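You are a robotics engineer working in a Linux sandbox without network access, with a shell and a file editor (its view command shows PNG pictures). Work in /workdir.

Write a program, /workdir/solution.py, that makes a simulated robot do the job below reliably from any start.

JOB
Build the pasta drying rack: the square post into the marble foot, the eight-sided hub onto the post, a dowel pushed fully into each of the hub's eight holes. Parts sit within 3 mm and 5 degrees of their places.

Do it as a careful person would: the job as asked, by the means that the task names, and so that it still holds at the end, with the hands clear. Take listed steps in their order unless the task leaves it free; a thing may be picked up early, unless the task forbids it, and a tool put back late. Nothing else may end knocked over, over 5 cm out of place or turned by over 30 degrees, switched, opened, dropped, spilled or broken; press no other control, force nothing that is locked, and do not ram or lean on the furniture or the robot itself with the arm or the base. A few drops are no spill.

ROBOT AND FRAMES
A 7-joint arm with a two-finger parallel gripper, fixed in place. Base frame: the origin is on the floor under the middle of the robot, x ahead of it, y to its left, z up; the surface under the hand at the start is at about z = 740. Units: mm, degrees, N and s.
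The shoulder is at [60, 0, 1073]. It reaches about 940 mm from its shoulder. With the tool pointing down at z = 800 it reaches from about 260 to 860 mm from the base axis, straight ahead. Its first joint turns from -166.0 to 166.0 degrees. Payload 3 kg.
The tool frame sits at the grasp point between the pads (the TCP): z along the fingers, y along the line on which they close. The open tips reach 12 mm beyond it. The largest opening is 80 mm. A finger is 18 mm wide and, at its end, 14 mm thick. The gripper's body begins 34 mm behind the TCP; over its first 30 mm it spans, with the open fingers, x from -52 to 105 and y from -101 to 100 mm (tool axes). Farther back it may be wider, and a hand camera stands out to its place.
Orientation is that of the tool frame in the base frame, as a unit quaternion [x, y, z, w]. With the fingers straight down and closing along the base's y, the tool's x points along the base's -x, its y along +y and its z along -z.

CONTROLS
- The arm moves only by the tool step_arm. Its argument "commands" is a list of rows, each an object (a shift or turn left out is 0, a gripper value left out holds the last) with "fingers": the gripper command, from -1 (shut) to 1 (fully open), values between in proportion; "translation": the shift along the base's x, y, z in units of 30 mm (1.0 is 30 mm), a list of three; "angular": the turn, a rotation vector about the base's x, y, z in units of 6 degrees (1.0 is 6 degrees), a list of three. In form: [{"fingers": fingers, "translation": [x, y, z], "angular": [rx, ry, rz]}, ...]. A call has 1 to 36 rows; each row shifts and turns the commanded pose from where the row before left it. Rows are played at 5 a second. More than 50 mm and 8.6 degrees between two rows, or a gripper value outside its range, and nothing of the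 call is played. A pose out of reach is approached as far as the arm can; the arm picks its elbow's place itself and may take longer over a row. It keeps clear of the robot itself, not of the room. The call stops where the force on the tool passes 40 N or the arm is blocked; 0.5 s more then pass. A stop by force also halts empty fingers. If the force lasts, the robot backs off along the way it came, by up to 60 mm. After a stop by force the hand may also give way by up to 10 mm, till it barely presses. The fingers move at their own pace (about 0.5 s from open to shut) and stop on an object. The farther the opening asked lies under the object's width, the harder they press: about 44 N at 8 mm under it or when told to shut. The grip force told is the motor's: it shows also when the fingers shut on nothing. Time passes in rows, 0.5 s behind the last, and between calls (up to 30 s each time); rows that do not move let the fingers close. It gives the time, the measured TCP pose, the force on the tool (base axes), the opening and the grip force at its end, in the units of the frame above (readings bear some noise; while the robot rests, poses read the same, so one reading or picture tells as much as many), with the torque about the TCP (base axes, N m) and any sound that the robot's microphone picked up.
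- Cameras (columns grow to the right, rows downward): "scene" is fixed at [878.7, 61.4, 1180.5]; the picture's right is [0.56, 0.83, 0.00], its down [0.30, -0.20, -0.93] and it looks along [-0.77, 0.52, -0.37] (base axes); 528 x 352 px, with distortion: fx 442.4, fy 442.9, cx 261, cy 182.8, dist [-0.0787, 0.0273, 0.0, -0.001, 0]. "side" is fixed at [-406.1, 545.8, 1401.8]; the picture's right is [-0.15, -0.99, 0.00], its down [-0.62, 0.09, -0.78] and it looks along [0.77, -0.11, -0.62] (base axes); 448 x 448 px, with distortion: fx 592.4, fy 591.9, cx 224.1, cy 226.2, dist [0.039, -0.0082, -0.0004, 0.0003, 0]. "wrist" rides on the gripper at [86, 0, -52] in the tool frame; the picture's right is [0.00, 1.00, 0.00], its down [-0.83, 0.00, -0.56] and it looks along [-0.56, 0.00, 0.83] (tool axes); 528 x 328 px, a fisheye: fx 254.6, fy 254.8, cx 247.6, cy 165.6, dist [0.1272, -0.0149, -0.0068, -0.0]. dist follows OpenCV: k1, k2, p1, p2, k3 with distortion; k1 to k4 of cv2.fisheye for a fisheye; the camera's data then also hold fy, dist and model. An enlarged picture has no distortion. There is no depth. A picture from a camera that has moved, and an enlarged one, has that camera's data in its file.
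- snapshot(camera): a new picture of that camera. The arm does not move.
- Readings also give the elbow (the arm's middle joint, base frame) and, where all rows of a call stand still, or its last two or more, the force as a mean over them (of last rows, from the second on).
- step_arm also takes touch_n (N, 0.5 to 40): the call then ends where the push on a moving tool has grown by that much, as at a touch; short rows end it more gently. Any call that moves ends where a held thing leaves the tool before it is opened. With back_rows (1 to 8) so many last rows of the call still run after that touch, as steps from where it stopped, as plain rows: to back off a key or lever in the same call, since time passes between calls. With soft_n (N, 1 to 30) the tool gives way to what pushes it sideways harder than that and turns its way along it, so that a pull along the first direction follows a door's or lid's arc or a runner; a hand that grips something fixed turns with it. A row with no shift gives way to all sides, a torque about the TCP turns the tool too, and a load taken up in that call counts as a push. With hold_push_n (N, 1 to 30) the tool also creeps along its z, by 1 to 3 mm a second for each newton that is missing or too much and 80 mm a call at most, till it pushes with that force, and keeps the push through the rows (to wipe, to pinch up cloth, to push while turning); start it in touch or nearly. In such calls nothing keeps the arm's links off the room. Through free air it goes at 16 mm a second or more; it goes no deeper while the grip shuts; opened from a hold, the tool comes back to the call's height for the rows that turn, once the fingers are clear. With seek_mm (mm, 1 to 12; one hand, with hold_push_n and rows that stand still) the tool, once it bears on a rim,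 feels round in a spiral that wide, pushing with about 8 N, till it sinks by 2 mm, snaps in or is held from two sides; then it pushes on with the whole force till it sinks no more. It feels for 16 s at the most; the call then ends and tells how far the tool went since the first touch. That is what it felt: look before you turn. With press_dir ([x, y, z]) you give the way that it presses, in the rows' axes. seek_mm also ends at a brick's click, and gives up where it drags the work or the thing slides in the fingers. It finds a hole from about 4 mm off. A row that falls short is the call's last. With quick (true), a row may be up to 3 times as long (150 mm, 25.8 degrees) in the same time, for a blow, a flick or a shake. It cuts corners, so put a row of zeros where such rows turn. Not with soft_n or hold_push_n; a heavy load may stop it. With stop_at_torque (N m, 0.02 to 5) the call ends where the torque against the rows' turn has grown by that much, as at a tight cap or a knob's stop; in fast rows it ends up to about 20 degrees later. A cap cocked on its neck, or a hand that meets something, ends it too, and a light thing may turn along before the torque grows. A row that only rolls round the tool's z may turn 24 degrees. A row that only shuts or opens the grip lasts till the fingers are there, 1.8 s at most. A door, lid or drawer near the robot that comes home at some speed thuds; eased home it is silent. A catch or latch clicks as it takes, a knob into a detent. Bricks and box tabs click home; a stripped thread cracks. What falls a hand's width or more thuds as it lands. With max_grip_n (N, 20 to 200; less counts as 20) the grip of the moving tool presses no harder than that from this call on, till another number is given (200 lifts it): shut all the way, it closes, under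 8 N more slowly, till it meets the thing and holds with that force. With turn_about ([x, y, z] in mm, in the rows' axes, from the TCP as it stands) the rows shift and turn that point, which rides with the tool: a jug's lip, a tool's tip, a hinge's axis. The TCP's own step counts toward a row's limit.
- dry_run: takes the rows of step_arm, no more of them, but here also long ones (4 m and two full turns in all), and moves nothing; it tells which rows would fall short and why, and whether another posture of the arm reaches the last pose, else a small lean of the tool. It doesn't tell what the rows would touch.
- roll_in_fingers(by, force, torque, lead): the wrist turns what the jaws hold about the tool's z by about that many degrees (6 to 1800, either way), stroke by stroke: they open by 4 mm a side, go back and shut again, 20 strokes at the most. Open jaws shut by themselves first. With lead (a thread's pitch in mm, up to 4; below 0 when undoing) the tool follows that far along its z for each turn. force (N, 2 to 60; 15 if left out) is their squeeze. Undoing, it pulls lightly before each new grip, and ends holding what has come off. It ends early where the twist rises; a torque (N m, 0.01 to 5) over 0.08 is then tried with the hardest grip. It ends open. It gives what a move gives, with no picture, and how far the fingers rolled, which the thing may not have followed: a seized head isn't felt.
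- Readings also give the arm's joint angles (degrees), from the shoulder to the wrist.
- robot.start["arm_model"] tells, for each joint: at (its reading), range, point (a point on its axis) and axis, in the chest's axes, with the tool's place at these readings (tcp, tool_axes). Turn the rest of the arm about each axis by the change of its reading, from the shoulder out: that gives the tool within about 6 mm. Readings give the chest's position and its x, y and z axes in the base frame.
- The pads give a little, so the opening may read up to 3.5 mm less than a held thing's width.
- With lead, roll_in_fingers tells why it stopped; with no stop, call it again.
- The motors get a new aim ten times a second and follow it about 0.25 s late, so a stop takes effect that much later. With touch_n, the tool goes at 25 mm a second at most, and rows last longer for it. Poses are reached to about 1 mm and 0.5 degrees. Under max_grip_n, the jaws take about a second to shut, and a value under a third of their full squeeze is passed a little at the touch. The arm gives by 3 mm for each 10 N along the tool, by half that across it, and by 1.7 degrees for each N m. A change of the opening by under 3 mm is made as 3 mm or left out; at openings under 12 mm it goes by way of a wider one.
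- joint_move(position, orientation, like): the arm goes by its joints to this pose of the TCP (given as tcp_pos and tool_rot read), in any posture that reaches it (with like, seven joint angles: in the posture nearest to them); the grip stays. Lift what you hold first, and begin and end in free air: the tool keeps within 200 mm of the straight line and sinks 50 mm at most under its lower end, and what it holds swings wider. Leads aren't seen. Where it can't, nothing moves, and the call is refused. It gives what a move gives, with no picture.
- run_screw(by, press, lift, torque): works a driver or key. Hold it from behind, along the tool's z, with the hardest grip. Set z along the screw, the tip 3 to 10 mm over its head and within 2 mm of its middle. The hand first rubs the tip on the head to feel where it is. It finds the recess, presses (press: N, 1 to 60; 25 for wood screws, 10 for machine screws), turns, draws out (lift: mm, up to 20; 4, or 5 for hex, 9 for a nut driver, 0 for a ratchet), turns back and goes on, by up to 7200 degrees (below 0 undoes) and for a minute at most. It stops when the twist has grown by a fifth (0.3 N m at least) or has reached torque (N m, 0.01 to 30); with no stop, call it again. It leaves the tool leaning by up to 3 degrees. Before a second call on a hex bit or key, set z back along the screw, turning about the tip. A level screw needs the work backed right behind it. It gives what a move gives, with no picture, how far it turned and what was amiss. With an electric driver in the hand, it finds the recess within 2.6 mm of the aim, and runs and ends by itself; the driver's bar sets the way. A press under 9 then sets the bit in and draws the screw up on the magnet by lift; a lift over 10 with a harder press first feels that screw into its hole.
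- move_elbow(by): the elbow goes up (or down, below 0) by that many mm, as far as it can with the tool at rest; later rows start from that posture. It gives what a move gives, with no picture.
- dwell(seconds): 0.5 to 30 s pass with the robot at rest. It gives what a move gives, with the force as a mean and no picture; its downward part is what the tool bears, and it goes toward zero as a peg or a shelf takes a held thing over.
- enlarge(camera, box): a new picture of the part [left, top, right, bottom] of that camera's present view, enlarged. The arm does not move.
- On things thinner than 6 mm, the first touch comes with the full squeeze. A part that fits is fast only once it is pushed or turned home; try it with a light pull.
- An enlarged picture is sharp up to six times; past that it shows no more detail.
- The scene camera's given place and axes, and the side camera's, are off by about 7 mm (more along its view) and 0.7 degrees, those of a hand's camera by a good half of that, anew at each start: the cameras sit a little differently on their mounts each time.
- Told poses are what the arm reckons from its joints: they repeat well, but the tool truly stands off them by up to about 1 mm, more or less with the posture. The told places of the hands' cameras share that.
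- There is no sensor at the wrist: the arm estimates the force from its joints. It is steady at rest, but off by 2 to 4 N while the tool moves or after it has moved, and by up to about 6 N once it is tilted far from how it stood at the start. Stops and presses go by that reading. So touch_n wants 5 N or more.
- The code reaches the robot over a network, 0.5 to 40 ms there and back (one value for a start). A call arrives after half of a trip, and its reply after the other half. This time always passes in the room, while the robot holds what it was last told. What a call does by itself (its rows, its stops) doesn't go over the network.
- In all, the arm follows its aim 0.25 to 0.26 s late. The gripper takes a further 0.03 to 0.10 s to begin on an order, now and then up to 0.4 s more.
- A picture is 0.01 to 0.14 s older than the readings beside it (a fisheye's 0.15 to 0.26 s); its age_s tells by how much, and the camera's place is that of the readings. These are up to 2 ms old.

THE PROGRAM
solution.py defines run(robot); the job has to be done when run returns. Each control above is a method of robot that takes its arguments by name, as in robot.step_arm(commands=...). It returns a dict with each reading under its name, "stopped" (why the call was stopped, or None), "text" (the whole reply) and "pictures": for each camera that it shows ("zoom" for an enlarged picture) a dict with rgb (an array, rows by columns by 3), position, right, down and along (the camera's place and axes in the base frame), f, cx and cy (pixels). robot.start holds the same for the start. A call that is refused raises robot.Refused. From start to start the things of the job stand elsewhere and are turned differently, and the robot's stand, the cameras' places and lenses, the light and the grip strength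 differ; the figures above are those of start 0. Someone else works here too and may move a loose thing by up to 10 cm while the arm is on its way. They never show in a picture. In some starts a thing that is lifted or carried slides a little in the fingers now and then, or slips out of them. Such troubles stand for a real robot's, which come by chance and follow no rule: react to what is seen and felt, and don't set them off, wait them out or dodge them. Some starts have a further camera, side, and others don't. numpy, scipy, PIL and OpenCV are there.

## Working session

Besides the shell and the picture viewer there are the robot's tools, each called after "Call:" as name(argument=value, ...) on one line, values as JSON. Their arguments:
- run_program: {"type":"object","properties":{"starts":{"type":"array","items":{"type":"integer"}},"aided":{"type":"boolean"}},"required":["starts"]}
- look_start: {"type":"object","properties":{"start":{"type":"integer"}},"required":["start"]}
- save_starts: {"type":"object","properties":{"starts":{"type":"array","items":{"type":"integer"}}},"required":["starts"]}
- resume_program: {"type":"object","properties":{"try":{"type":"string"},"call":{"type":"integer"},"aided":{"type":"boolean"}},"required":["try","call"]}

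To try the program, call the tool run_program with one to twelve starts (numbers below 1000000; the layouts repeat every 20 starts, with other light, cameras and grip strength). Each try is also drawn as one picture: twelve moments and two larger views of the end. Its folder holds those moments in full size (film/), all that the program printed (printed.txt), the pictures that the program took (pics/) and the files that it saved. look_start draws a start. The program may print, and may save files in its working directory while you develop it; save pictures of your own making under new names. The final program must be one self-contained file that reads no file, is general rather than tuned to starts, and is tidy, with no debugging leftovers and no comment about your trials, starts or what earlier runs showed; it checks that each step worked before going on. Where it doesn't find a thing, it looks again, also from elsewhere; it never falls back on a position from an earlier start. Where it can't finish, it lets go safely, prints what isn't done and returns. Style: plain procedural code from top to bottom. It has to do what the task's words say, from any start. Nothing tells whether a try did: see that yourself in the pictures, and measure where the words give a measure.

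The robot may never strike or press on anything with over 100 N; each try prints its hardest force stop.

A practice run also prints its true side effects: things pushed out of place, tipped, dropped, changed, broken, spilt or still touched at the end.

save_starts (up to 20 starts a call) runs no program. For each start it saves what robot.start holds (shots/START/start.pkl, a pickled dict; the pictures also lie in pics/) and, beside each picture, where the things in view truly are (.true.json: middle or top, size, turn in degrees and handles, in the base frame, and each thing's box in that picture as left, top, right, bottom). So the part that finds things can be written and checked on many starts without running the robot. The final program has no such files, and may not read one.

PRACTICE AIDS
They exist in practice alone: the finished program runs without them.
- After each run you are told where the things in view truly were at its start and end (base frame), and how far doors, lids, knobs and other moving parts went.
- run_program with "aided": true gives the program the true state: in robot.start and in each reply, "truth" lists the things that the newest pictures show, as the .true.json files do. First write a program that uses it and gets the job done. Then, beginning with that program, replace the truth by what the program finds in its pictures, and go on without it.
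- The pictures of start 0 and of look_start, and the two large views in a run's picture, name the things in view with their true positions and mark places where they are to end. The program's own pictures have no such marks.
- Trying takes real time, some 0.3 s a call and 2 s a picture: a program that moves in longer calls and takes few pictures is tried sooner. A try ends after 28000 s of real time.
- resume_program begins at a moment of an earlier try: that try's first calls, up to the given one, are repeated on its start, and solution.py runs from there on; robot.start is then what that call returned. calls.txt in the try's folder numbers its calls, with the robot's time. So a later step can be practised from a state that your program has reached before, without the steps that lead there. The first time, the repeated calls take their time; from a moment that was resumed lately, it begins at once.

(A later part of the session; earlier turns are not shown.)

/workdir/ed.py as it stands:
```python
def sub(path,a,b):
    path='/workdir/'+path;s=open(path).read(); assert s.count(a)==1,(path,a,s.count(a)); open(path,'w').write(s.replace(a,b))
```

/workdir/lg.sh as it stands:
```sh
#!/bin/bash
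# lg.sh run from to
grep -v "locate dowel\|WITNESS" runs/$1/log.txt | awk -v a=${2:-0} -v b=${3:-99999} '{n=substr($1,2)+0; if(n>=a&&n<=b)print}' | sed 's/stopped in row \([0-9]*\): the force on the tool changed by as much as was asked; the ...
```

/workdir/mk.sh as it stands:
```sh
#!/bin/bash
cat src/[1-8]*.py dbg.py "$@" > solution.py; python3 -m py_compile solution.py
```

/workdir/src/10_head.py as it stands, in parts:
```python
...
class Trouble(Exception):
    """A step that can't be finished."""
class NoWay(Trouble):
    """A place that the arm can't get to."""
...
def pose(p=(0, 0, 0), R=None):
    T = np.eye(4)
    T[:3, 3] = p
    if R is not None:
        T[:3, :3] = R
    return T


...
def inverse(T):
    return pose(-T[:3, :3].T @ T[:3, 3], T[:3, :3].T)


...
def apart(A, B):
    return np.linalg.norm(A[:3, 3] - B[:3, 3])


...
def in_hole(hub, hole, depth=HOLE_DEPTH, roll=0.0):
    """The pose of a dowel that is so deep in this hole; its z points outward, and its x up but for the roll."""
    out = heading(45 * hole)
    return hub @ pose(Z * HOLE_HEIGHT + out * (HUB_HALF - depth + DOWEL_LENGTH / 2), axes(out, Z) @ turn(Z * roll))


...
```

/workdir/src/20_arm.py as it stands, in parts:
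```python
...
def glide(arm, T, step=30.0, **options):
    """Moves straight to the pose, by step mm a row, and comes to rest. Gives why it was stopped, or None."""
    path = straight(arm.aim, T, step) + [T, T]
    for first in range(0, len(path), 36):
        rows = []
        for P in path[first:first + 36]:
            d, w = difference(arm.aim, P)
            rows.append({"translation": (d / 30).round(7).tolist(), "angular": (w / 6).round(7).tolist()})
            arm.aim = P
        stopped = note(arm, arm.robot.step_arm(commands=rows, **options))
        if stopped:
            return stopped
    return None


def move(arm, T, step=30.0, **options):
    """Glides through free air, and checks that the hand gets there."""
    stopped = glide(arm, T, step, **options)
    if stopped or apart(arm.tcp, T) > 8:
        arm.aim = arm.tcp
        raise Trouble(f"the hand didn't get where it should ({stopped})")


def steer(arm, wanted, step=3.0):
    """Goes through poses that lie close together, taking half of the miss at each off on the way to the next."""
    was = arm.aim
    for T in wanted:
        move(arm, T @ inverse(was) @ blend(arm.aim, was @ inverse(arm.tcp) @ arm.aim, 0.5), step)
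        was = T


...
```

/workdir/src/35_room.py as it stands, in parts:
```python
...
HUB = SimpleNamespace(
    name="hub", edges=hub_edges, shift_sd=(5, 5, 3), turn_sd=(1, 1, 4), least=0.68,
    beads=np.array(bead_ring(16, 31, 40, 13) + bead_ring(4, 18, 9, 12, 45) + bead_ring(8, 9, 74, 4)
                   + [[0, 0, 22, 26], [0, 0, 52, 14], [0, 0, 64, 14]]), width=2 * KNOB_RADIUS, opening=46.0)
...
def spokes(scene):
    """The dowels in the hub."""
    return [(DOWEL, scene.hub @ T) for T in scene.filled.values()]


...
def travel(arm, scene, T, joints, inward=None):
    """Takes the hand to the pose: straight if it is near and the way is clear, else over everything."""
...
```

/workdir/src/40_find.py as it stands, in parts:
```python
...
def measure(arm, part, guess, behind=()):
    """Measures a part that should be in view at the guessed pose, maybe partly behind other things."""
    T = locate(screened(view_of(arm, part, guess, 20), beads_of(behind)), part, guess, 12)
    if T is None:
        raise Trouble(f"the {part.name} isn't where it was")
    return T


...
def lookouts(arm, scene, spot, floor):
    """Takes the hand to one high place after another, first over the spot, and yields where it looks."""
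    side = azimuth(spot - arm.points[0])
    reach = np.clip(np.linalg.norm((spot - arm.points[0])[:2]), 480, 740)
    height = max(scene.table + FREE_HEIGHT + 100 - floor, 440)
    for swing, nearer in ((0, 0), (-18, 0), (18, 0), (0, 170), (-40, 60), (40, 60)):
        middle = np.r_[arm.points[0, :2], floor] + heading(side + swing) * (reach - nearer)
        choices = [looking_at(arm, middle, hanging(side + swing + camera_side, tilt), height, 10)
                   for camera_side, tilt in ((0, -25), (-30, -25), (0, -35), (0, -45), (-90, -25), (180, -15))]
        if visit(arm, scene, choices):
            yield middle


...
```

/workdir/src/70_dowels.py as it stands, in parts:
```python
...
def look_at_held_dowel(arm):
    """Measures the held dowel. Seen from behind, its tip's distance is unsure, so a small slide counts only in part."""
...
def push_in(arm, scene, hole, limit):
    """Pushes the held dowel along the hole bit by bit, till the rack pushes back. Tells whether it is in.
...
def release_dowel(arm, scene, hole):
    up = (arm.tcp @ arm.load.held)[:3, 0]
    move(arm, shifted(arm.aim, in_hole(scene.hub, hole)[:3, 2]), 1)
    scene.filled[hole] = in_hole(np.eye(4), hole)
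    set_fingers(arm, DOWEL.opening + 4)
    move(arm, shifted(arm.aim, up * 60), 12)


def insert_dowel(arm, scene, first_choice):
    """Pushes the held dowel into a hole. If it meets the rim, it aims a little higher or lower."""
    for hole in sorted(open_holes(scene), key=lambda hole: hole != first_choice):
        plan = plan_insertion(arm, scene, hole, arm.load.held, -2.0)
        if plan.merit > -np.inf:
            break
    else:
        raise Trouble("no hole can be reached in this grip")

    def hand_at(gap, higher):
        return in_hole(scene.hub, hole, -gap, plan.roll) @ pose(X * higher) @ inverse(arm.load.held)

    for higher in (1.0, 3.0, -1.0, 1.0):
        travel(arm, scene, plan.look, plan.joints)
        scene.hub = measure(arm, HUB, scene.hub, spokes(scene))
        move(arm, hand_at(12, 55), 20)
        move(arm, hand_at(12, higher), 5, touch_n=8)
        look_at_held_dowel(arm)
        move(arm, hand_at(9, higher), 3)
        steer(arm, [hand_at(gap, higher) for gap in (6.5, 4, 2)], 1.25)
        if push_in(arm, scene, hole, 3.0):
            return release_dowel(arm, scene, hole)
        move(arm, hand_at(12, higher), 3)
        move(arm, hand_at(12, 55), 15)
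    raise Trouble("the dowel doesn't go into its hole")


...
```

```bash
cd /workdir && W=260 ./lg.sh 028_start31 55 110 | head -70; sed -n 60,110p runs/028_start31/calls.txt | cut -c1-220
```

```text
[59 70s]   grasped post miss [-0.71  0.59  1.54] [0.16 0.12 0.13] op 23.5 F [-1.   -1.25  1.92] q [ 69.  53.  -2.  86.  -5.  33. -62.]
[60 72s]   TEST DROP post at [347. 670. 796.]
[62 74s] !! TROUBLE the post slipped out of the fingers ['run', 'run', 'build', 'pick_post', 'move', 'glide', 'note'] q 0.84 d027 d028
[62 74s] == survey cpu 5
[65 83s]    jump [ 171.  508. 1156.] like [  78.  -20.   -0.  135.   -0.   39. -180.] got [  79.  -20.   -1.  135.   -1.   40. -179.]
[68 84s]   locate foot [186.5 572.8 735.5] z[0.0, 0.0, 1.0] x50.6 moved [ 0.2 -0.6  0.6] q 0.79 d029 TRUE  foot [186.0, 573.0, 767.0] yaw -40.0 tilt 0
[73 89s]    jump [   9.  517. 1156.] like [  96.  -20.   -0.  135.   -0.   39. -180.] got [  94.  -20.    1.  135.    1.   39. -180.]
[78 95s]    jump [ 427.  283. 1156.] like [  38.  -30.   -0.  144.   -0.   41. -180.] got [  39.  -30.   -2.  144.   -1.   41. -179.]
[81 98s]    jump [ 159.  452. 1156.] like [  78.  -30.   -0.  145.   -1.   41. -179.] got [  78.  -30.   -1.  144.   -1.   41. -178.]
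[82 99s]    jump [  -2.  459. 1156.] like [  98.  -30.   -0.  144.   -1.   41. -179.] got [  98.  -30.   -0.  144.   -1.   41. -179.]
[82 99s] !! TROUBLE the arm can't swing there (it found no way there; nothing moved) ['find', 'search_fallen_post', 'lookouts', 'visit', 'travel', 'jump', 'jump', 'jump'] q 0.79 d030
[83 102s] !! TROUBLE the hand didn't get where it should (None) ['survey', 'find', 'search_fallen_post', 'lookouts', 'visit', 'travel', 'move'] q 0.79 d031
[83 102s] == survey cpu 6
[84 105s]    jump [ 171.  508. 1156.] like [  78.  -20.   -0.  135.   -0.   39. -180.] got [  78.  -20.   -0.  136.   -0.   39. -180.]
[87 106s]   locate foot [186.7 572.7 736.2] z[0.0, 0.0, 1.0] x50.5 moved [ 1.3 -1.4  1.7] q 0.79 d032 TRUE  foot [186.0, 573.0, 767.0] yaw -40.0 tilt 0
[92 112s]    jump [   9.  517. 1156.] like [  96.  -20.   -0.  135.   -0.   39. -180.] got [  95.  -20.    1.  136.    0.   39. -180.]
[97 118s]    jump [ 427.  283. 1156.] like [  38.  -30.   -0.  144.   -0.   41. -180.] got [  39.  -30.   -1.  144.   -1.   41. -179.]
[100 121s]    jump [ 159.  453. 1156.] like [  78.  -30.   -1.  145.   -1.   41. -179.] got [  79.  -30.   -1.  144.   -1.   41. -179.]
[101 123s]    jump [  -2.  459. 1156.] like [  98.  -30.   -0.  144.   -1.   41. -179.] got [  98.  -30.   -0.  145.   -0.   41. -180.]
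[101 123s] !! TROUBLE the arm can't swing there (it found no way there; nothing moved) ['find', 'search_fallen_post', 'lookouts', 'visit', 'travel', 'jump', 'jump', 'jump'] q 0.79 d033
[102 126s] !! TROUBLE the hand didn't get where it should (None) ['survey', 'find', 'search_fallen_post', 'lookouts', 'visit', 'travel', 'move'] q 0.79 d034
[102 126s] == survey cpu 7
[103 128s]    jump [ 171.  508. 1156.] like [  78.  -20.   -0.  135.   -0.   39. -180.] got [  78.  -20.    0.  136.    0.   39. -180.]
[106 130s]   locate foot [186.5 572.6 736.4] z[-0.0, 0.0, 1.0] x50.5 moved [ 0.9 -1.1  2. ] q 0.80 d035 TRUE  foot [186.0, 573.0, 767.0] yaw -40.0 tilt 0
60 71.8 s step_arm
61 73.1 s step_arm
62 74.4 s step_arm
63 77.0 s step_arm
64 79.5 s step_arm
65 82.9 s joint_move
66 84.0 s step_arm
67 84.0 s snapshot
68 84.4 s enlarge
69 84.4 s snapshot
70 86.6 s step_arm
71 86.6 s snapshot
72 87.7 s step_arm
73 89.3 s joint_move
74 90.5 s step_arm
75 90.5 s snapshot
76 93.0 s step_arm
77 93.0 s snapshot
78 95.0 s joint_move
79 96.1 s step_arm
80 96.1 s snapshot
81 98.0 s joint_move
82 99.4 s joint_move
83 102.2 s step_arm
84 105.0 s joint_move
85 106.1 s step_arm
86 106.1 s snapshot
87 106.5 s enlarge
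88 106.5 s snapshot
89 108.7 s step_arm
90 108.7 s snapshot
91 109.8 s step_arm
92 112.0 s joint_move
93 113.9 s step_arm
94 113.9 s snapshot
95 116.5 s step_arm
96 116.5 s snapshot
97 118.4 s joint_move
98 119.5 s step_arm
99 119.5 s snapshot
100 121.4 s joint_move
101 122.8 s joint_move
102 125.7 s step_arm
103 128.4 s joint_move
104 129.5 s step_arm
105 129.5 s snapshot
106 129.9 s enlarge
107 129.9 s snapshot
108 132.1 s step_arm
109 132.1 s snapshot
110 133.2 s step_arm
```

```bash
cd /workdir && python3 - <<'E'
from ed import sub
sub('src/20_arm.py','''    if stopped or apart(arm.tcp, T) > 8:
        arm.aim = arm.tcp
        raise Trouble(f"the hand didn't get where it should ({stopped})")
''','''    if stopped:
        raise Trouble(f"the hand was stopped on its way ({stopped})")
    if apart(arm.tcp, T) > 8:
        arm.aim = arm.tcp
        raise NoWay("the hand didn't get where it should")
''')
sub('src/40_find.py','(-40, 60), (40, 60)):','(-34, 60), (34, 60)):')
E
rm -f drops.txt.bak; ./mk.sh; echo 028_start31/state_0062_survey.pkl > resume.txt; ls runs/028_start31/*.pkl | head -5; mv drops.txt drops_028.txt
```

```text
runs/028_start31/state_0000_survey.pkl
runs/028_start31/state_0046_pick_post.pkl
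runs/028_start31/state_0062_survey.pkl
runs/028_start31/state_0083_survey.pkl
runs/028_start31/state_0102_survey.pkl
```

Call:
resume_program(try="028_start31", call=62, aided=true)

```text
start 31: the program ran to its end; ended at 939 s after 615 calls; force stops 0; side effects: none; picture: runs/029_start31/film.png
truly, at the start (base frame, mm): marble foot middle [186.0, 573.0, 767.0], turned -40.0 degrees; square post middle [350.0, 670.0, 752.0], turned -44.0 degrees; eight-sided hub middle [98.0, 441.0, 779.0], turned 61.0 degrees; dowel middle [263.0, 304.0, 758.0], turned 48.0 degrees; dowel middle [286.0, 329.0, 758.0], turned 48.0 degrees; dowel middle [309.0, 354.0, 758.0], turned 48.0 degrees; dowel middle [331.0, 379.0, 758.0], turned 48.0 degrees; dowel middle [354.0, 404.0, 758.0], turned 48.0 degrees; dowel middle [377.0, 430.0, 758.0], turned 48.0 degrees; dowel middle [400.0, 455.0, 758.0], turned 48.0 degrees; dowel middle [423.0, 480.0, 758.0], turned 48.0 degrees; brown mailer right inner wall middle [26.0, 660.0, 741.0], turned to 0.0 degrees (shut 90.0, open 0.0); brown mailer right wall top middle [3.0, 682.0, 741.0], turned to 0.0 degrees (shut 90.0, open 0.0); dowel rest middle [343.0, 393.0, 749.0], turned -42.0 degrees; brown mailer right front ear middle [-86.0, 648.0, 741.0], turned to -0.0 degrees (shut 90.0, open 0.0); brown mailer right outer wall middle [-20.0, 705.0, 741.0], turned to -0.0 degrees (shut 90.0, open 0.0)
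truly, at the end (base frame, mm): marble foot middle [186.0, 575.0, 767.0], turned -38.0 degrees; square post middle [186.0, 575.0, 866.0], turned -38.0 degrees; eight-sided hub middle [186.0, 575.0, 997.0], turned 52.0 degrees; dowel middle [198.0, 477.0, 996.0], turned 11.0 degrees; dowel middle [264.0, 515.0, 995.0], turned 68.0 degrees; dowel middle [283.0, 587.0, 995.0], turned 111.0 degrees; dowel middle [126.0, 497.0, 995.0], turned -20.0 degrees; dowel middle [246.0, 652.0, 995.0], turned 158.0 degrees; dowel middle [88.0, 564.0, 995.0], turned -69.0 degrees; dowel middle [174.0, 672.0, 995.0], turned -157.0 degrees; dowel middle [110.0, 637.0, 996.0], turned -111.0 degrees
truly, parts that move: brown mailer right inner wall turns from 90 (shut) to 0 (open) degrees: 0 at the start, 0 to 0 on the way, 0 at the end; brown mailer right wall top turns from 90 (shut) to 0 (open) degrees: 0 at the start, 0 to 0 on the way, 0 at the end; brown mailer right front ear turns from 90 (shut) to 0 (open) degrees: -0 at the start, -0 to -0 on the way, -0 at the end; brown mailer right outer wall turns from 90 (shut) to 0 (open) degrees: -0 at the start, -0 to -0 on the way, -0 at the end; brown mailer right back ear turns from 90 (shut) to 0 (open) degrees: 0 at the start, 0 to 0 on the way, 0 at the end; brown mailer right lid wing turns from 90 (shut) to 0 (open) degrees: 0 at the start, 0 to 0 on the way, 0 at the end
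Trouble: the dowel doesn't go into its hole.
The rack is built.
```

```bash
cd /workdir; rm -f resume.txt drops.txt; ls *.txt; grep -n "TROUBLE\|PUSH\|holes" runs/029_start31/log.txt | cut -c1-330
```

```text
drops_028.txt
drops_off.txt
8:[82 100s] !! TROUBLE the arm can't swing there (it found no way there; nothing moved) ['find', 'search_fallen_post', 'lookouts', 'visit', 'travel', 'jump', 'jump', 'jump'] q 0.79 d002
101:[274 370s]   PUSH hole 2 dir 62 len 55 pitch -172 roll -0 from [ 0.8 -0.7  2. ] f0 -0.6 1:0.3 4:0.9 7:0.9 9:1.4 12:1.0 16:1.6 19:1.5 22:1.3 24:1.5 26:5.0 28:5.9 -> True q [ 80.  19.   5. 102.  -9.  64. -50.]
111:[314 432s]   PUSH hole 1 dir 18 len 55 pitch -8 roll 1 from [ 0.7 -0.2  2.5] f0 -0.4 1:-0.6 4:-0.5 6:-1.0 10:-0.6 12:-0.3 16:0.2 19:1.3 21:1.0 25:1.1 26:5.2 -> True q [  81.   26.   -0.   91.   -3.   71. -194.]
121:[356 502s]   PUSH hole 3 dir 108 len 54 pitch -8 roll -1 from [1.1 0.5 2.2] f0 -0.2 1:0.4 4:0.8 7:0.5 10:1.2 13:0.5 16:0.5 20:1.2 21:1.3 25:1.4 27:4.8 28:7.7 -> True q [ 79.   8.   7. 119. -11.  53.  87.]
131:[397 567s]   PUSH hole 0 dir -27 len 54 pitch -7 roll 2 from [ 1.5 -0.2  1.8] f0 -0.0 1:0.4 4:0.7 6:2.4 11:-0.2 13:0.9 17:0.9 19:1.1 23:1.5 26:2.6 28:5.3 30:6.5 -> True q [  71.   25.    5.   93.   -0.   70. -155.]
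141:[437 630s]   PUSH hole 4 dir 153 len 55 pitch -8 roll -1 from [0.9 0.4 2.5] f0 -0.5 1:0.4 4:1.1 7:1.1 10:2.4 14:2.3 16:2.4 19:1.6 22:1.4 25:4.1 28:5.9 -> True q [ 71.  -1.  11. 131.  -6.  44.  35.]
150:[469 682s]   PUSH hole 7 dir -71 len 54 pitch -8 roll 1 from [0.9 0.3 2.2] f0 1.1 1:0.1 3:3.1 5:5.2 -> False q [  77.   19.   -9.  102.    9.   64. -122.]
153:[484 703s]   PUSH hole 7 dir -72 len 54 pitch -8 roll 1 from [ 2.5 -0.4  2.3] f0 0.9 1:0.2 3:1.7 5:5.2 -> False q [  77.   19.   -9.  102.    9.   64. -122.]
156:[499 725s]   PUSH hole 7 dir -71 len 54 pitch -8 roll 1 from [-1.4 -0.1  1.9] f0 0.8 1:-0.5 3:2.0 5:4.6 -> False q [  77.   19.   -9.  103.    9.   63. -122.]
159:[514 746s]   PUSH hole 7 dir -71 len 54 pitch -8 roll 1 from [ 1.4 -0.4  1.8] f0 1.0 1:1.1 3:3.0 5:5.1 -> False q [  78.   19.  -10.  102.    9.   64. -122.]
160:[516 750s] !! TROUBLE the dowel doesn't go into its hole ['_run_module_as_main', '_run_code', '<module>', 'run', 'run', 'build', 'insert_dowel'] q 0.96 d076 d077
177:[547 768s]   holes {2: 22.9, 1: 22.9, 3: 21.0, 0: 22.3, 4: 21.7}
182:[568 799s]   PUSH hole 7 dir -71 len 54 pitch -8 roll 1 from [1.1 0.5 2.2] f0 0.3 1:0.9 3:2.4 7:1.4 11:1.5 13:1.3 16:2.4 19:2.8 22:3.3 24:5.5 26:6.9 -> True q [  71.   17.   -0.  105.    6.   62. -119.]
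192:[608 860s]   PUSH hole 6 dir -116 len 54 pitch -8 roll 0 from [ 1.  -0.4  1.7] f0 1.6 1:-0.0 4:-0.5 7:-0.8 10:-0.3 13:-0.1 16:-0.2 19:0.5 22:-0.1 24:2.2 26:6.0 -> True q [ 71.   6.  -1. 122.   8.  51. -77.]
202:[648 923s]   PUSH hole 5 dir -161 len 54 pitch -7 roll 0 from [ 0.9 -0.5  1.8] f0 1.0 1:-0.6 4:-0.4 7:-0.9 10:-0.2 13:-0.4 16:-0.5 19:-0.5 22:-0.7 25:1.4 27:5.0 -> True q [ 76.  -2.  -2. 132.   4.  44. -25.]
215:[673 937s]   holes {2: 24.1, 1: 22.3, 3: 22.9, 0: 21.6, 4: 22.2, 7: 21.2, 6: 21.3, 5: 21.5}
```

View /workdir/runs/029_start31/film.png

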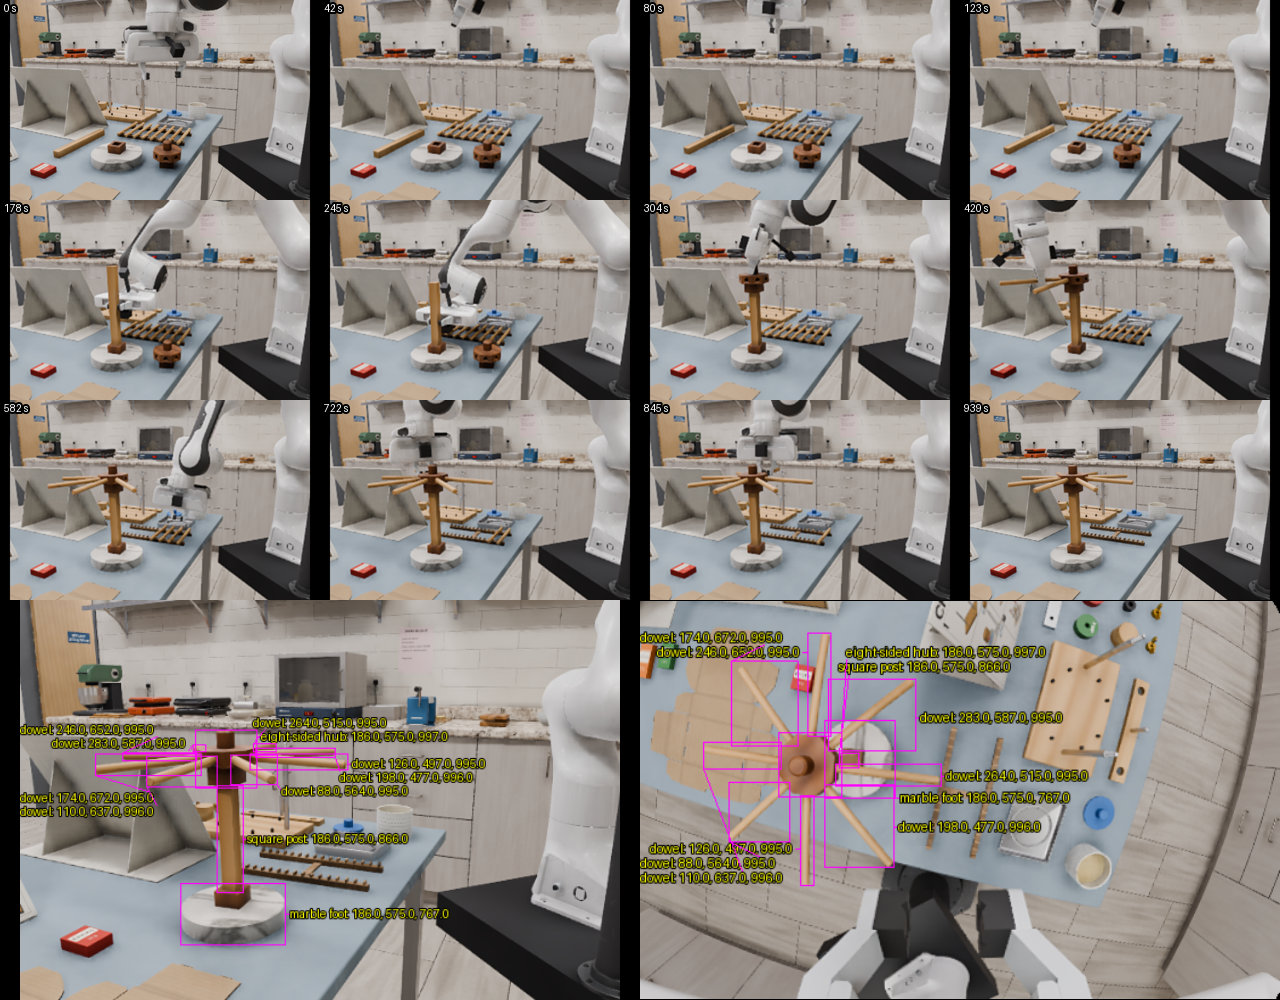

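```bash
cd /workdir && W=230 ./lg.sh 029_start31 437 570 | grep -v "spoke\|jump"
```

```text
[437 630s]   PUSH hole 4 dir 153 len 55 pitch -8 roll -1 from [0.9 0.4 2.5] f0 -0.5 1:0.4 4:1.1 7:1.1 10:2.4 14:2.3 16:2.4 19:1.6 22:1.4 25:4.1 28:5.9 -> True q [ 71.  -1.  11. 131.  -6.  44.  35.]
[440 635s] == pick_dowel cpu 23
[440 635s]   plan grip [289.8 369.6 763.3] z[-0.056, 0.144, -0.988] x-41.8 held [25.7  0.   2.4] z[0.99, 0.0, -0.139] x-180.0 q [  62.    0.    2.  165.   38.   10. -111.] merit 9
[448 650s]   close_in [308.8 354.1 757.4] z[-0.739, 0.673, 0.003] x-42.3 moved [0.1 1.2 0. ] q 0.94 d062 d063 TRUE dowel [308.0, 354.0, 758.0] yaw 48.0 tilt 90
[453 658s]   grasped dowel miss [-0.39  0.26  0.4 ] [-0.01 -0.33  0.07] op 10.7 F [-0.11 -0.16  0.77] q [  63.   23.    1.  146.   51.    8. -124.]
[456 664s] == insert_dowel 7 cpu 23
[458 666s]   locate hub [184.7 574.6 957.3] z[-0.021, 0.02, 1.0] x51.3 moved [-0.5  0.2  0.1] q 0.91 d064 TRUE d hub [184.0, 575.0, 997.0] yaw 51.0 tilt 1
[462 672s]   in hand dowel tip [-52.69   0.87  13.41] change [ 0.32  0.87 -0.22] turn [-0.02 -0.02 -0.11] op 10.7 q 0.98 d065 d066
[469 682s]   PUSH hole 7 dir -71 len 54 pitch -8 roll 1 from [0.9 0.3 2.2] f0 1.1 1:0.1 3:3.1 5:5.2 -> False q [  77.   19.   -9.  102.    9.   64. -122.]
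[473 688s]   locate hub [185.3 574.8 957.1] z[-0.022, 0.021, 1.0] x51.2 moved [ 0.6  0.2 -0.2] q 0.91 d067 TRUE d hub [184.0, 575.0, 997.0] yaw 51.0 tilt 1
[477 693s]   in hand dowel tip [-52.53   1.06  13.22] change [ 0.41  0.19 -0.3 ] turn [-0.03 -0.12 -0.2 ] op 10.7 q 0.98 d068 d069
[484 703s]   PUSH hole 7 dir -72 len 54 pitch -8 roll 1 from [ 2.5 -0.4  2.3] f0 0.9 1:0.2 3:1.7 5:5.2 -> False q [  77.   19.   -9.  102.    9.   64. -122.]
[488 709s]   locate hub [185.4 575.3 957.2] z[-0.025, 0.017, 1.0] x51.3 moved [0.1 0.5 0.2] q 0.91 d070 TRUE d hub [184.0, 575.0, 997.0] yaw 51.0 tilt 1
[492 715s]   in hand dowel tip [-52.46   1.04  13.3 ] change [ 0.39 -0.01 -0.08] turn [0.   0.11 0.02] op 10.7 q 0.98 d071 d072
[499 725s]   PUSH hole 7 dir -71 len 54 pitch -8 roll 1 from [-1.4 -0.1  1.9] f0 0.8 1:-0.5 3:2.0 5:4.6 -> False q [  77.   19.   -9.  103.    9.   63. -122.]
[503 730s]   locate hub [185.  575.1 957.4] z[-0.023, 0.02, 1.0] x51.4 moved [-0.5 -0.3  0.1] q 0.88 d073 TRUE d hub [184.0, 575.0, 997.0] yaw 51.0 tilt 1
[507 736s]   in hand dowel tip [-52.3    1.04  13.23] change [ 0.44 -0.   -0.2 ] turn [ 0.   -0.03  0.  ] op 10.7 q 0.96 d074 d075
[514 746s]   PUSH hole 7 dir -71 len 54 pitch -8 roll 1 from [ 1.4 -0.4  1.8] f0 1.0 1:1.1 3:3.0 5:5.1 -> False q [  78.   19.  -10.  102.    9.   64. -122.]
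[516 750s] !! TROUBLE the dowel doesn't go into its hole ['_run_module_as_main', '_run_code', 'build', 'insert_dowel'] q 0.96 d076 d077
[516 750s] == survey cpu 24
[524 759s]   locate hub [184.5 574.7 956.2] z[-0.02, 0.021, 1.0] x6.7 moved [ 2.8 -2.8  2.8] q 0.92 d078 TRUE d hub [184.0, 576.0, 997.0] yaw 52.0 tilt 1
[524 759s] == inspect_rack cpu 25
[526 761s]   locate hub None  q 0.00 d079 TRUE d hub [184.0, 576.0, 997.0] yaw 52.0 tilt 1
[528 764s]   locate hub [184.  574.9 956.1] z[-0.02, 0.021, 1.0] x51.7 moved [-0.5  0.2 -0.1] q 0.93 d080 TRUE d hub [184.0, 576.0, 997.0] yaw 52.0 tilt 1
[539 768s]   locate hub [185.1 574.9 956. ] z[-0.016, 0.021, 1.0] x51.7 moved [ 1.1  0.1 -0.1] q 0.97 d081 TRUE d hub [184.0, 576.0, 997.0] yaw 52.0 tilt 1
[547 768s]   holes {2: 22.9, 1: 22.9, 3: 21.0, 0: 22.3, 4: 21.7}
[547 768s] == insert_dowel None cpu 27
[550 774s]   locate hub [185.  575.6 957.2] z[-0.021, 0.022, 1.0] x51.7 moved [-0.1  0.6  1.2] q 0.91 d098 TRUE d hub [184.0, 576.0, 997.0] yaw 52.0 tilt 1
[554 779s]   in hand dowel tip [-52.23   1.03  13.15] change [ 0.4  -0.02 -0.23] turn [ 0.   -0.06  0.01] op 10.7 q 0.99 d099 d100
[568 799s]   PUSH hole 7 dir -71 len 54 pitch -8 roll 1 from [1.1 0.5 2.2] f0 0.3 1:0.9 3:2.4 7:1.4 11:1.5 13:1.3 16:2.4 19:2.8 22:3.3 24:5.5 26:6.9 -> True q [  71.   17.   -0.  105.    6.   62. -119.]
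```

```bash
cd /workdir && grep -c "PUSH" runs/02[0-9]_*/log.txt | awk -F: '{s+=$2} END{print s}'; grep -A12 -e "-> False" runs/02[0-9]_*/log.txt | grep PUSH | sed 's/runs.//; s/.log.txt//' | cut -c1-200
```

```text
215
023_start12:[260 392s]   PUSH hole 1 dir -1 pitch 17 roll 1 from [1.2 0.2 2.3] f0 -0.9 0:-0.6 4:-0.6 7:0.2 10:0.7 13:0.0 17:-0.5 -> False q [  72.   35.    2.   82.   -4.   46. -177.]
023_start12:[278 418s]   PUSH hole 1 dir -1 pitch 17 roll 1 from [ 2.8 -0.   2. ] f0 -0.4 1:0.8 4:0.4 7:-0.2 10:-0.2 13:0.6 16:0.4 -> False q [  71.   35.    4.   82.   -5.   46. -176.]
023_start12:[293 440s]   PUSH hole 1 dir -1 pitch 17 roll 1 from [-1.2 -0.3  2.1] f0 0.1 2:-1.1 4:-0.1 6:5.1 -> False q [  72.   38.    2.   78.   -4.   49. -177.]
023_start12:[320 480s]   PUSH hole 1 dir -1 pitch 17 roll 0 from [ 5.5 -0.1  1.5] f0 0.7 2:-0.9 4:1.8 6:4.0 10:1.5 13:1.5 16:1.8 20:1.6 23:0.5 25:2.1 28:3.4 31:3.6 34:4.6 37:5.1 40:4.4 43:4.9 -> False
023_start19:[276 444s]   PUSH hole 0 dir -18 pitch 9 roll -11 from [ 1.2 -0.   2.3] f0 -0.7 0:1.4 4:0.4 5:5.1 8:7.0 -> False q [  56.   41.    1.   70.    9.   57. -169.]
023_start19-[298 475s]   PUSH hole 0 dir -18 pitch 9 roll -11 from [3.7 0.8 2.5] f0 0.5 0:-0.6 3:1.7 7:-0.9 9:1.1 12:0.5 15:1.8 19:0.4 22:0.4 24:3.0 26:5.1 -> True q [  56.   36.    2.   78.    8.   5
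023_start19-[338 538s]   PUSH hole 7 dir -63 pitch -8 roll -10 from [1.3 0.2 1.7] f0 -0.3 2:-0.5 4:-0.5 7:-1.5 11:0.6 13:0.8 16:-0.1 19:0.8 22:-0.4 24:2.2 26:4.2 28:5.3 -> True q [  48.   34.    6.   
023_start23:[195 301s]   PUSH hole 3 dir 99 pitch -7 roll -0 from [ 1.4 -0.3  2.5] f0 1.9 -1:4.0 1:6.5 -> False q [ 76.  22.   7.  99. -11.  60.  96.]
023_start23-[217 333s]   PUSH hole 3 dir 99 pitch -7 roll 0 from [3.5 0.  2.3] f0 0.9 1:0.4 3:1.1 6:1.0 9:1.5 12:2.3 15:1.1 18:1.6 21:1.9 22:5.4 25:5.9 -> True q [ 75.  21.   5. 100. -10.  59.  94.]
024_start22:[175 270s]   PUSH hole 2 dir 55 len 56 pitch -172 roll -24 from [ 0.8 -0.9  2.3] f0 -1.0 1:0.2 4:1.2 5:4.9 -> False q [ 83.  41.   2.  72. -29.  59. -30.]
024_start22-[197 303s]   PUSH hole 2 dir 54 len 56 pitch -172 roll -24 from [ 2.5 -1.1  1.5] f0 0.2 1:1.4 4:1.4 7:0.9 10:1.1 13:0.4 16:1.0 19:1.7 22:1.3 25:2.9 26:6.0 -> True q [ 82.  38.   2.  78. -2
024_start27:[276 421s]   PUSH hole 3 dir 102 len 55 pitch -7 roll -1 from [0.6 0.9 2.6] f0 2.0 1:-0.7 4:-0.1 6:3.4 7:5.4 -> False q [ 77.  32.   4.  82. -12.  67.  91.]
024_start27-[299 455s]   PUSH hole 3 dir 102 len 55 pitch -7 roll -0 from [ 2.8 -0.1  1.8] f0 0.8 1:0.6 4:0.7 6:2.4 10:1.3 13:1.2 15:1.4 18:1.4 22:0.7 24:1.8 26:4.9 28:5.6 -> True q [ 74.  32.   6.  8
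024_start30:[409 525s]   PUSH hole 1 dir 22 len 59 pitch -8 roll 0 from [ 1.2 -0.4  1.4] f0 1.0 1:0.4 4:0.4 7:-0.3 10:0.2 13:-0.6 16:-0.3 18:0.6 22:1.2 25:0.3 28:-0.5 31:0.5 -> False q [  68.   32.   
024_start30:[432 560s]   PUSH hole 1 dir 22 len 60 pitch -9 roll 0 from [3.  0.6 2.2] f0 2.3 1:-2.2 4:0.3 7:-0.5 9:-1.5 12:1.6 16:-1.5 18:0.4 22:-0.2 25:-1.0 28:0.3 30:-0.1 -> False q [  69.   32.    
024_start30:[455 594s]   PUSH hole 1 dir 22 len 60 pitch -10 roll -0 from [-1.2  0.7  1.7] f0 1.8 1:1.0 4:-0.3 7:-0.7 10:0.2 13:-1.8 16:-0.6 19:1.6 22:0.1 25:0.9 28:-0.4 31:0.5 -> False q [  68.   33.
024_start30:[478 630s]   PUSH hole 1 dir 21 len 60 pitch -10 roll -0 from [1.1 0.9 1.9] f0 0.7 1:0.9 4:0.4 6:-0.1 10:0.2 13:2.4 16:0.5 18:1.9 22:2.6 25:2.3 28:4.5 30:2.8 -> False q [  68.   33.    1. 
024_start30:[529 683s]   PUSH hole 1 dir 21 len 60 pitch -10 roll -0 from [ 1.4 -0.6  2.3] f0 -0.6 0:1.2 3:1.1 7:1.8 10:2.0 13:1.6 15:1.6 19:2.2 22:2.5 25:4.0 28:3.1 31:2.0 -> False q [  68.   34.    
024_start30:[547 712s]   PUSH hole 1 dir 22 len 60 pitch -11 roll 0 from [3.  0.2 1.8] f0 1.0 1:0.7 4:2.0 7:1.0 10:1.2 12:3.0 15:6.2 -> False q [  68.   37.    3.   72.   -5.   81. -196.]
024_start30:[570 746s]   PUSH hole 1 dir 22 len 60 pitch -11 roll 0 from [-2.   0.2  1.7] f0 0.9 1:0.0 4:0.1 7:0.6 10:1.3 12:4.0 17:1.8 19:3.4 22:3.0 24:2.6 28:1.4 30:3.1 -> False q [  67.   34.    3.
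024_start30-[593 782s]   PUSH hole 1 dir 21 len 60 pitch -10 roll 0 from [0.9 0.9 1.6] f0 0.3 1:0.6 4:2.6 7:-0.4 11:-0.7 13:0.8 16:1.0 19:3.4 22:1.6 25:2.8 28:3.5 31:6.1 -> True q [  67.   33.    3.  
024_start30:[635 852s]   PUSH hole 3 dir 112 len 59 pitch -8 roll -1 from [1.1 0.4 2.2] f0 1.3 1:-1.9 4:-1.7 7:-1.3 11:-0.9 13:0.1 16:-0.2 19:-0.6 22:0.3 25:-0.3 28:0.6 30:3.0 -> False q [ 69.  12.   
024_start30:[653 880s]   PUSH hole 3 dir 112 len 60 pitch -9 roll -1 from [ 3.1 -0.5  1.7] f0 0.6 1:-0.4 4:0.8 7:-0.8 10:0.6 13:2.9 15:5.0 -> False q [ 71.  11.   6. 114. -13.  55.  86.]
024_start30:[676 913s]   PUSH hole 3 dir 112 len 60 pitch -10 roll -0 from [-0.8 -0.1  2.5] f0 0.4 1:-0.8 4:0.4 6:-0.2 10:1.5 13:1.1 16:0.9 19:-0.5 22:1.1 25:0.7 27:1.6 31:0.6 -> False q [ 70.  11.   
024_start30:[699 949s]   PUSH hole 3 dir 111 len 59 pitch -10 roll -1 from [1.1 0.5 2.4] f0 -0.1 1:0.3 4:-0.4 7:1.2 10:1.8 13:1.0 16:2.2 18:0.4 21:1.4 24:1.5 28:0.6 30:1.6 -> False q [ 71.  12.   4. 1
024_start30:[751 1013s]   PUSH hole 3 dir 111 len 60 pitch -9 roll -1 from [ 1.2 -0.7  2.4] f0 1.3 1:-0.5 4:-0.6 7:-0.5 9:0.1 13:-0.3 15:0.7 18:2.6 22:2.7 25:1.5 27:1.9 30:0.5 -> False q [ 73.  12.   
024_start30:[774 1047s]   PUSH hole 3 dir 111 len 60 pitch -10 roll -1 from [ 3.  -0.   2.4] f0 -0.5 0:0.3 4:1.5 7:1.8 9:1.7 12:3.0 14:3.9 17:5.4 21:3.3 24:0.7 27:2.3 30:3.5 -> False q [ 70.  11.   5.
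024_start30:[797 1083s]   PUSH hole 3 dir 111 len 60 pitch -12 roll -1 from [-0.8 -0.9  2.2] f0 -0.2 0:0.7 4:1.2 7:1.6 9:1.2 13:0.8 16:1.8 18:1.2 22:2.2 25:1.5 28:2.0 30:3.1 -> False q [ 72.  12.   4.
024_start30:[820 1119s]   PUSH hole 3 dir 111 len 60 pitch -9 roll -1 from [ 0.  -0.6  2.7] f0 0.8 1:-0.1 3:-0.8 7:0.8 10:-0.4 13:-0.5 16:-0.0 18:0.9 21:0.9 24:1.1 28:-0.5 31:0.9 -> False q [ 71.  12.
024_start30:[874 1186s]   PUSH hole 3 dir 111 len 60 pitch 1 roll -2 from [ 0.7 -0.   2.2] f0 -0.2 1:1.4 4:-0.5 7:-0.6 10:0.0 13:1.4 14:3.2 19:1.4 22:2.8 24:3.1 27:3.7 31:5.3 -> False q [ 70.  13.   3
024_start30-[893 1215s]   PUSH hole 3 dir 111 len 63 pitch -0 roll -1 from [ 3.  -0.2  1.6] f0 -0.0 1:0.2 4:-0.1 7:-0.3 9:0.6 13:1.7 15:4.4 16:7.1 -> True q [ 68.  12.   6. 112.  -3.  57.  79.]
024_start30:[1058 1491s]   PUSH hole 7 dir -69 len 54 pitch -7 roll 0 from [1.2 0.  2.7] f0 1.2 1:-0.7 4:0.7 5:3.9 7:7.2 -> False q [  50.   24.    9.   95.    3.   65. -120.]
024_start30-[1082 1527s]   PUSH hole 7 dir -69 len 55 pitch -7 roll 0 from [3.  0.  2.1] f0 0.3 1:-0.6 5:1.7 7:2.2 10:1.0 13:1.4 16:1.4 19:1.4 22:-0.4 24:-0.0 26:3.7 28:4.9 31:7.7 -> True q [  51.   2
028_start34:[485 697s]   PUSH hole 7 dir -74 len 54 pitch -8 roll 1 from [ 1.7 -0.6  2.3] f0 1.7 1:-0.6 4:-0.2 7:1.3 9:2.9 13:2.9 -> False q [  57.   35.    6.   77.    2.   72. -114.]
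028_start34-[509 732s]   PUSH hole 7 dir -74 len 54 pitch -9 roll 1 from [3.3 0.3 2.5] f0 2.0 1:1.7 3:1.4 5:4.7 10:1.4 12:1.6 16:2.5 19:2.3 21:2.8 24:3.7 26:4.6 29:5.7 31:7.3 -> True q [  58.   34.   
029_start31:[469 682s]   PUSH hole 7 dir -71 len 54 pitch -8 roll 1 from [0.9 0.3 2.2] f0 1.1 1:0.1 3:3.1 5:5.2 -> False q [  77.   19.   -9.  102.    9.   64. -122.]
029_start31:[484 703s]   PUSH hole 7 dir -72 len 54 pitch -8 roll 1 from [ 2.5 -0.4  2.3] f0 0.9 1:0.2 3:1.7 5:5.2 -> False q [  77.   19.   -9.  102.    9.   64. -122.]
029_start31:[499 725s]   PUSH hole 7 dir -71 len 54 pitch -8 roll 1 from [-1.4 -0.1  1.9] f0 0.8 1:-0.5 3:2.0 5:4.6 -> False q [  77.   19.   -9.  103.    9.   63. -122.]
029_start31:[514 746s]   PUSH hole 7 dir -71 len 54 pitch -8 roll 1 from [ 1.4 -0.4  1.8] f0 1.0 1:1.1 3:3.0 5:5.1 -> False q [  78.   19.  -10.  102.    9.   64. -122.]
```

```bash
cd /workdir && python3 - <<'E'
from ed import sub
sub('src/70_dowels.py','''If it meets the rim, it aims a little higher or lower."""''','''If it meets the rim, it aims a little higher, lower or aside."""''')
sub('src/70_dowels.py','''    def hand_at(gap, higher):
        return in_hole(scene.hub, hole, -gap, plan.roll) @ pose(X * higher) @ inverse(arm.load.held)

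    for higher in (1.0, 3.0, -1.0, 1.0):
        travel(arm, scene, plan.look, plan.joints)
        scene.hub = measure(arm, HUB, scene.hub, spokes(scene))
        move(arm, hand_at(12, 55), 20)
        move(arm, hand_at(12, higher), 5, touch_n=8)
        look_at_held_dowel(arm)
        move(arm, hand_at(9, higher), 3)
        steer(arm, [hand_at(gap, higher) for gap in (6.5, 4, 2)], 1.25)
        if push_in(arm, scene, hole, 3.0):
            return release_dowel(arm, scene, hole)
        move(arm, hand_at(12, higher), 3)
        move(arm, hand_at(12, 55), 15)
''','''    def hand_at(gap, offset):
        return in_hole(scene.hub, hole, -gap, plan.roll) @ pose(offset) @ inverse(arm.load.held)

    for offset in (X, 3 * X, 1.5 * (X + Y), 1.5 * (X - Y), -X):
        travel(arm, scene, plan.look, plan.joints)
        scene.hub = measure(arm, HUB, scene.hub, spokes(scene))
        move(arm, hand_at(12, 55 * X), 20)
        move(arm, hand_at(12, offset), 5, touch_n=8)
        look_at_held_dowel(arm)
        move(arm, hand_at(9, offset), 3)
        steer(arm, [hand_at(gap, offset) for gap in (6.5, 4, 2)], 1.25)
        if push_in(arm, scene, hole, 3.0):
            return release_dowel(arm, scene, hole)
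        move(arm, hand_at(12, offset), 3)
        move(arm, hand_at(12, 55 * X), 15)
''')
E
./mk.sh; ls drops.txt resume.txt 2>&1
```

```text
ls: cannot access 'drops.txt': No such file or directory
ls: cannot access 'resume.txt': No such file or directory
```

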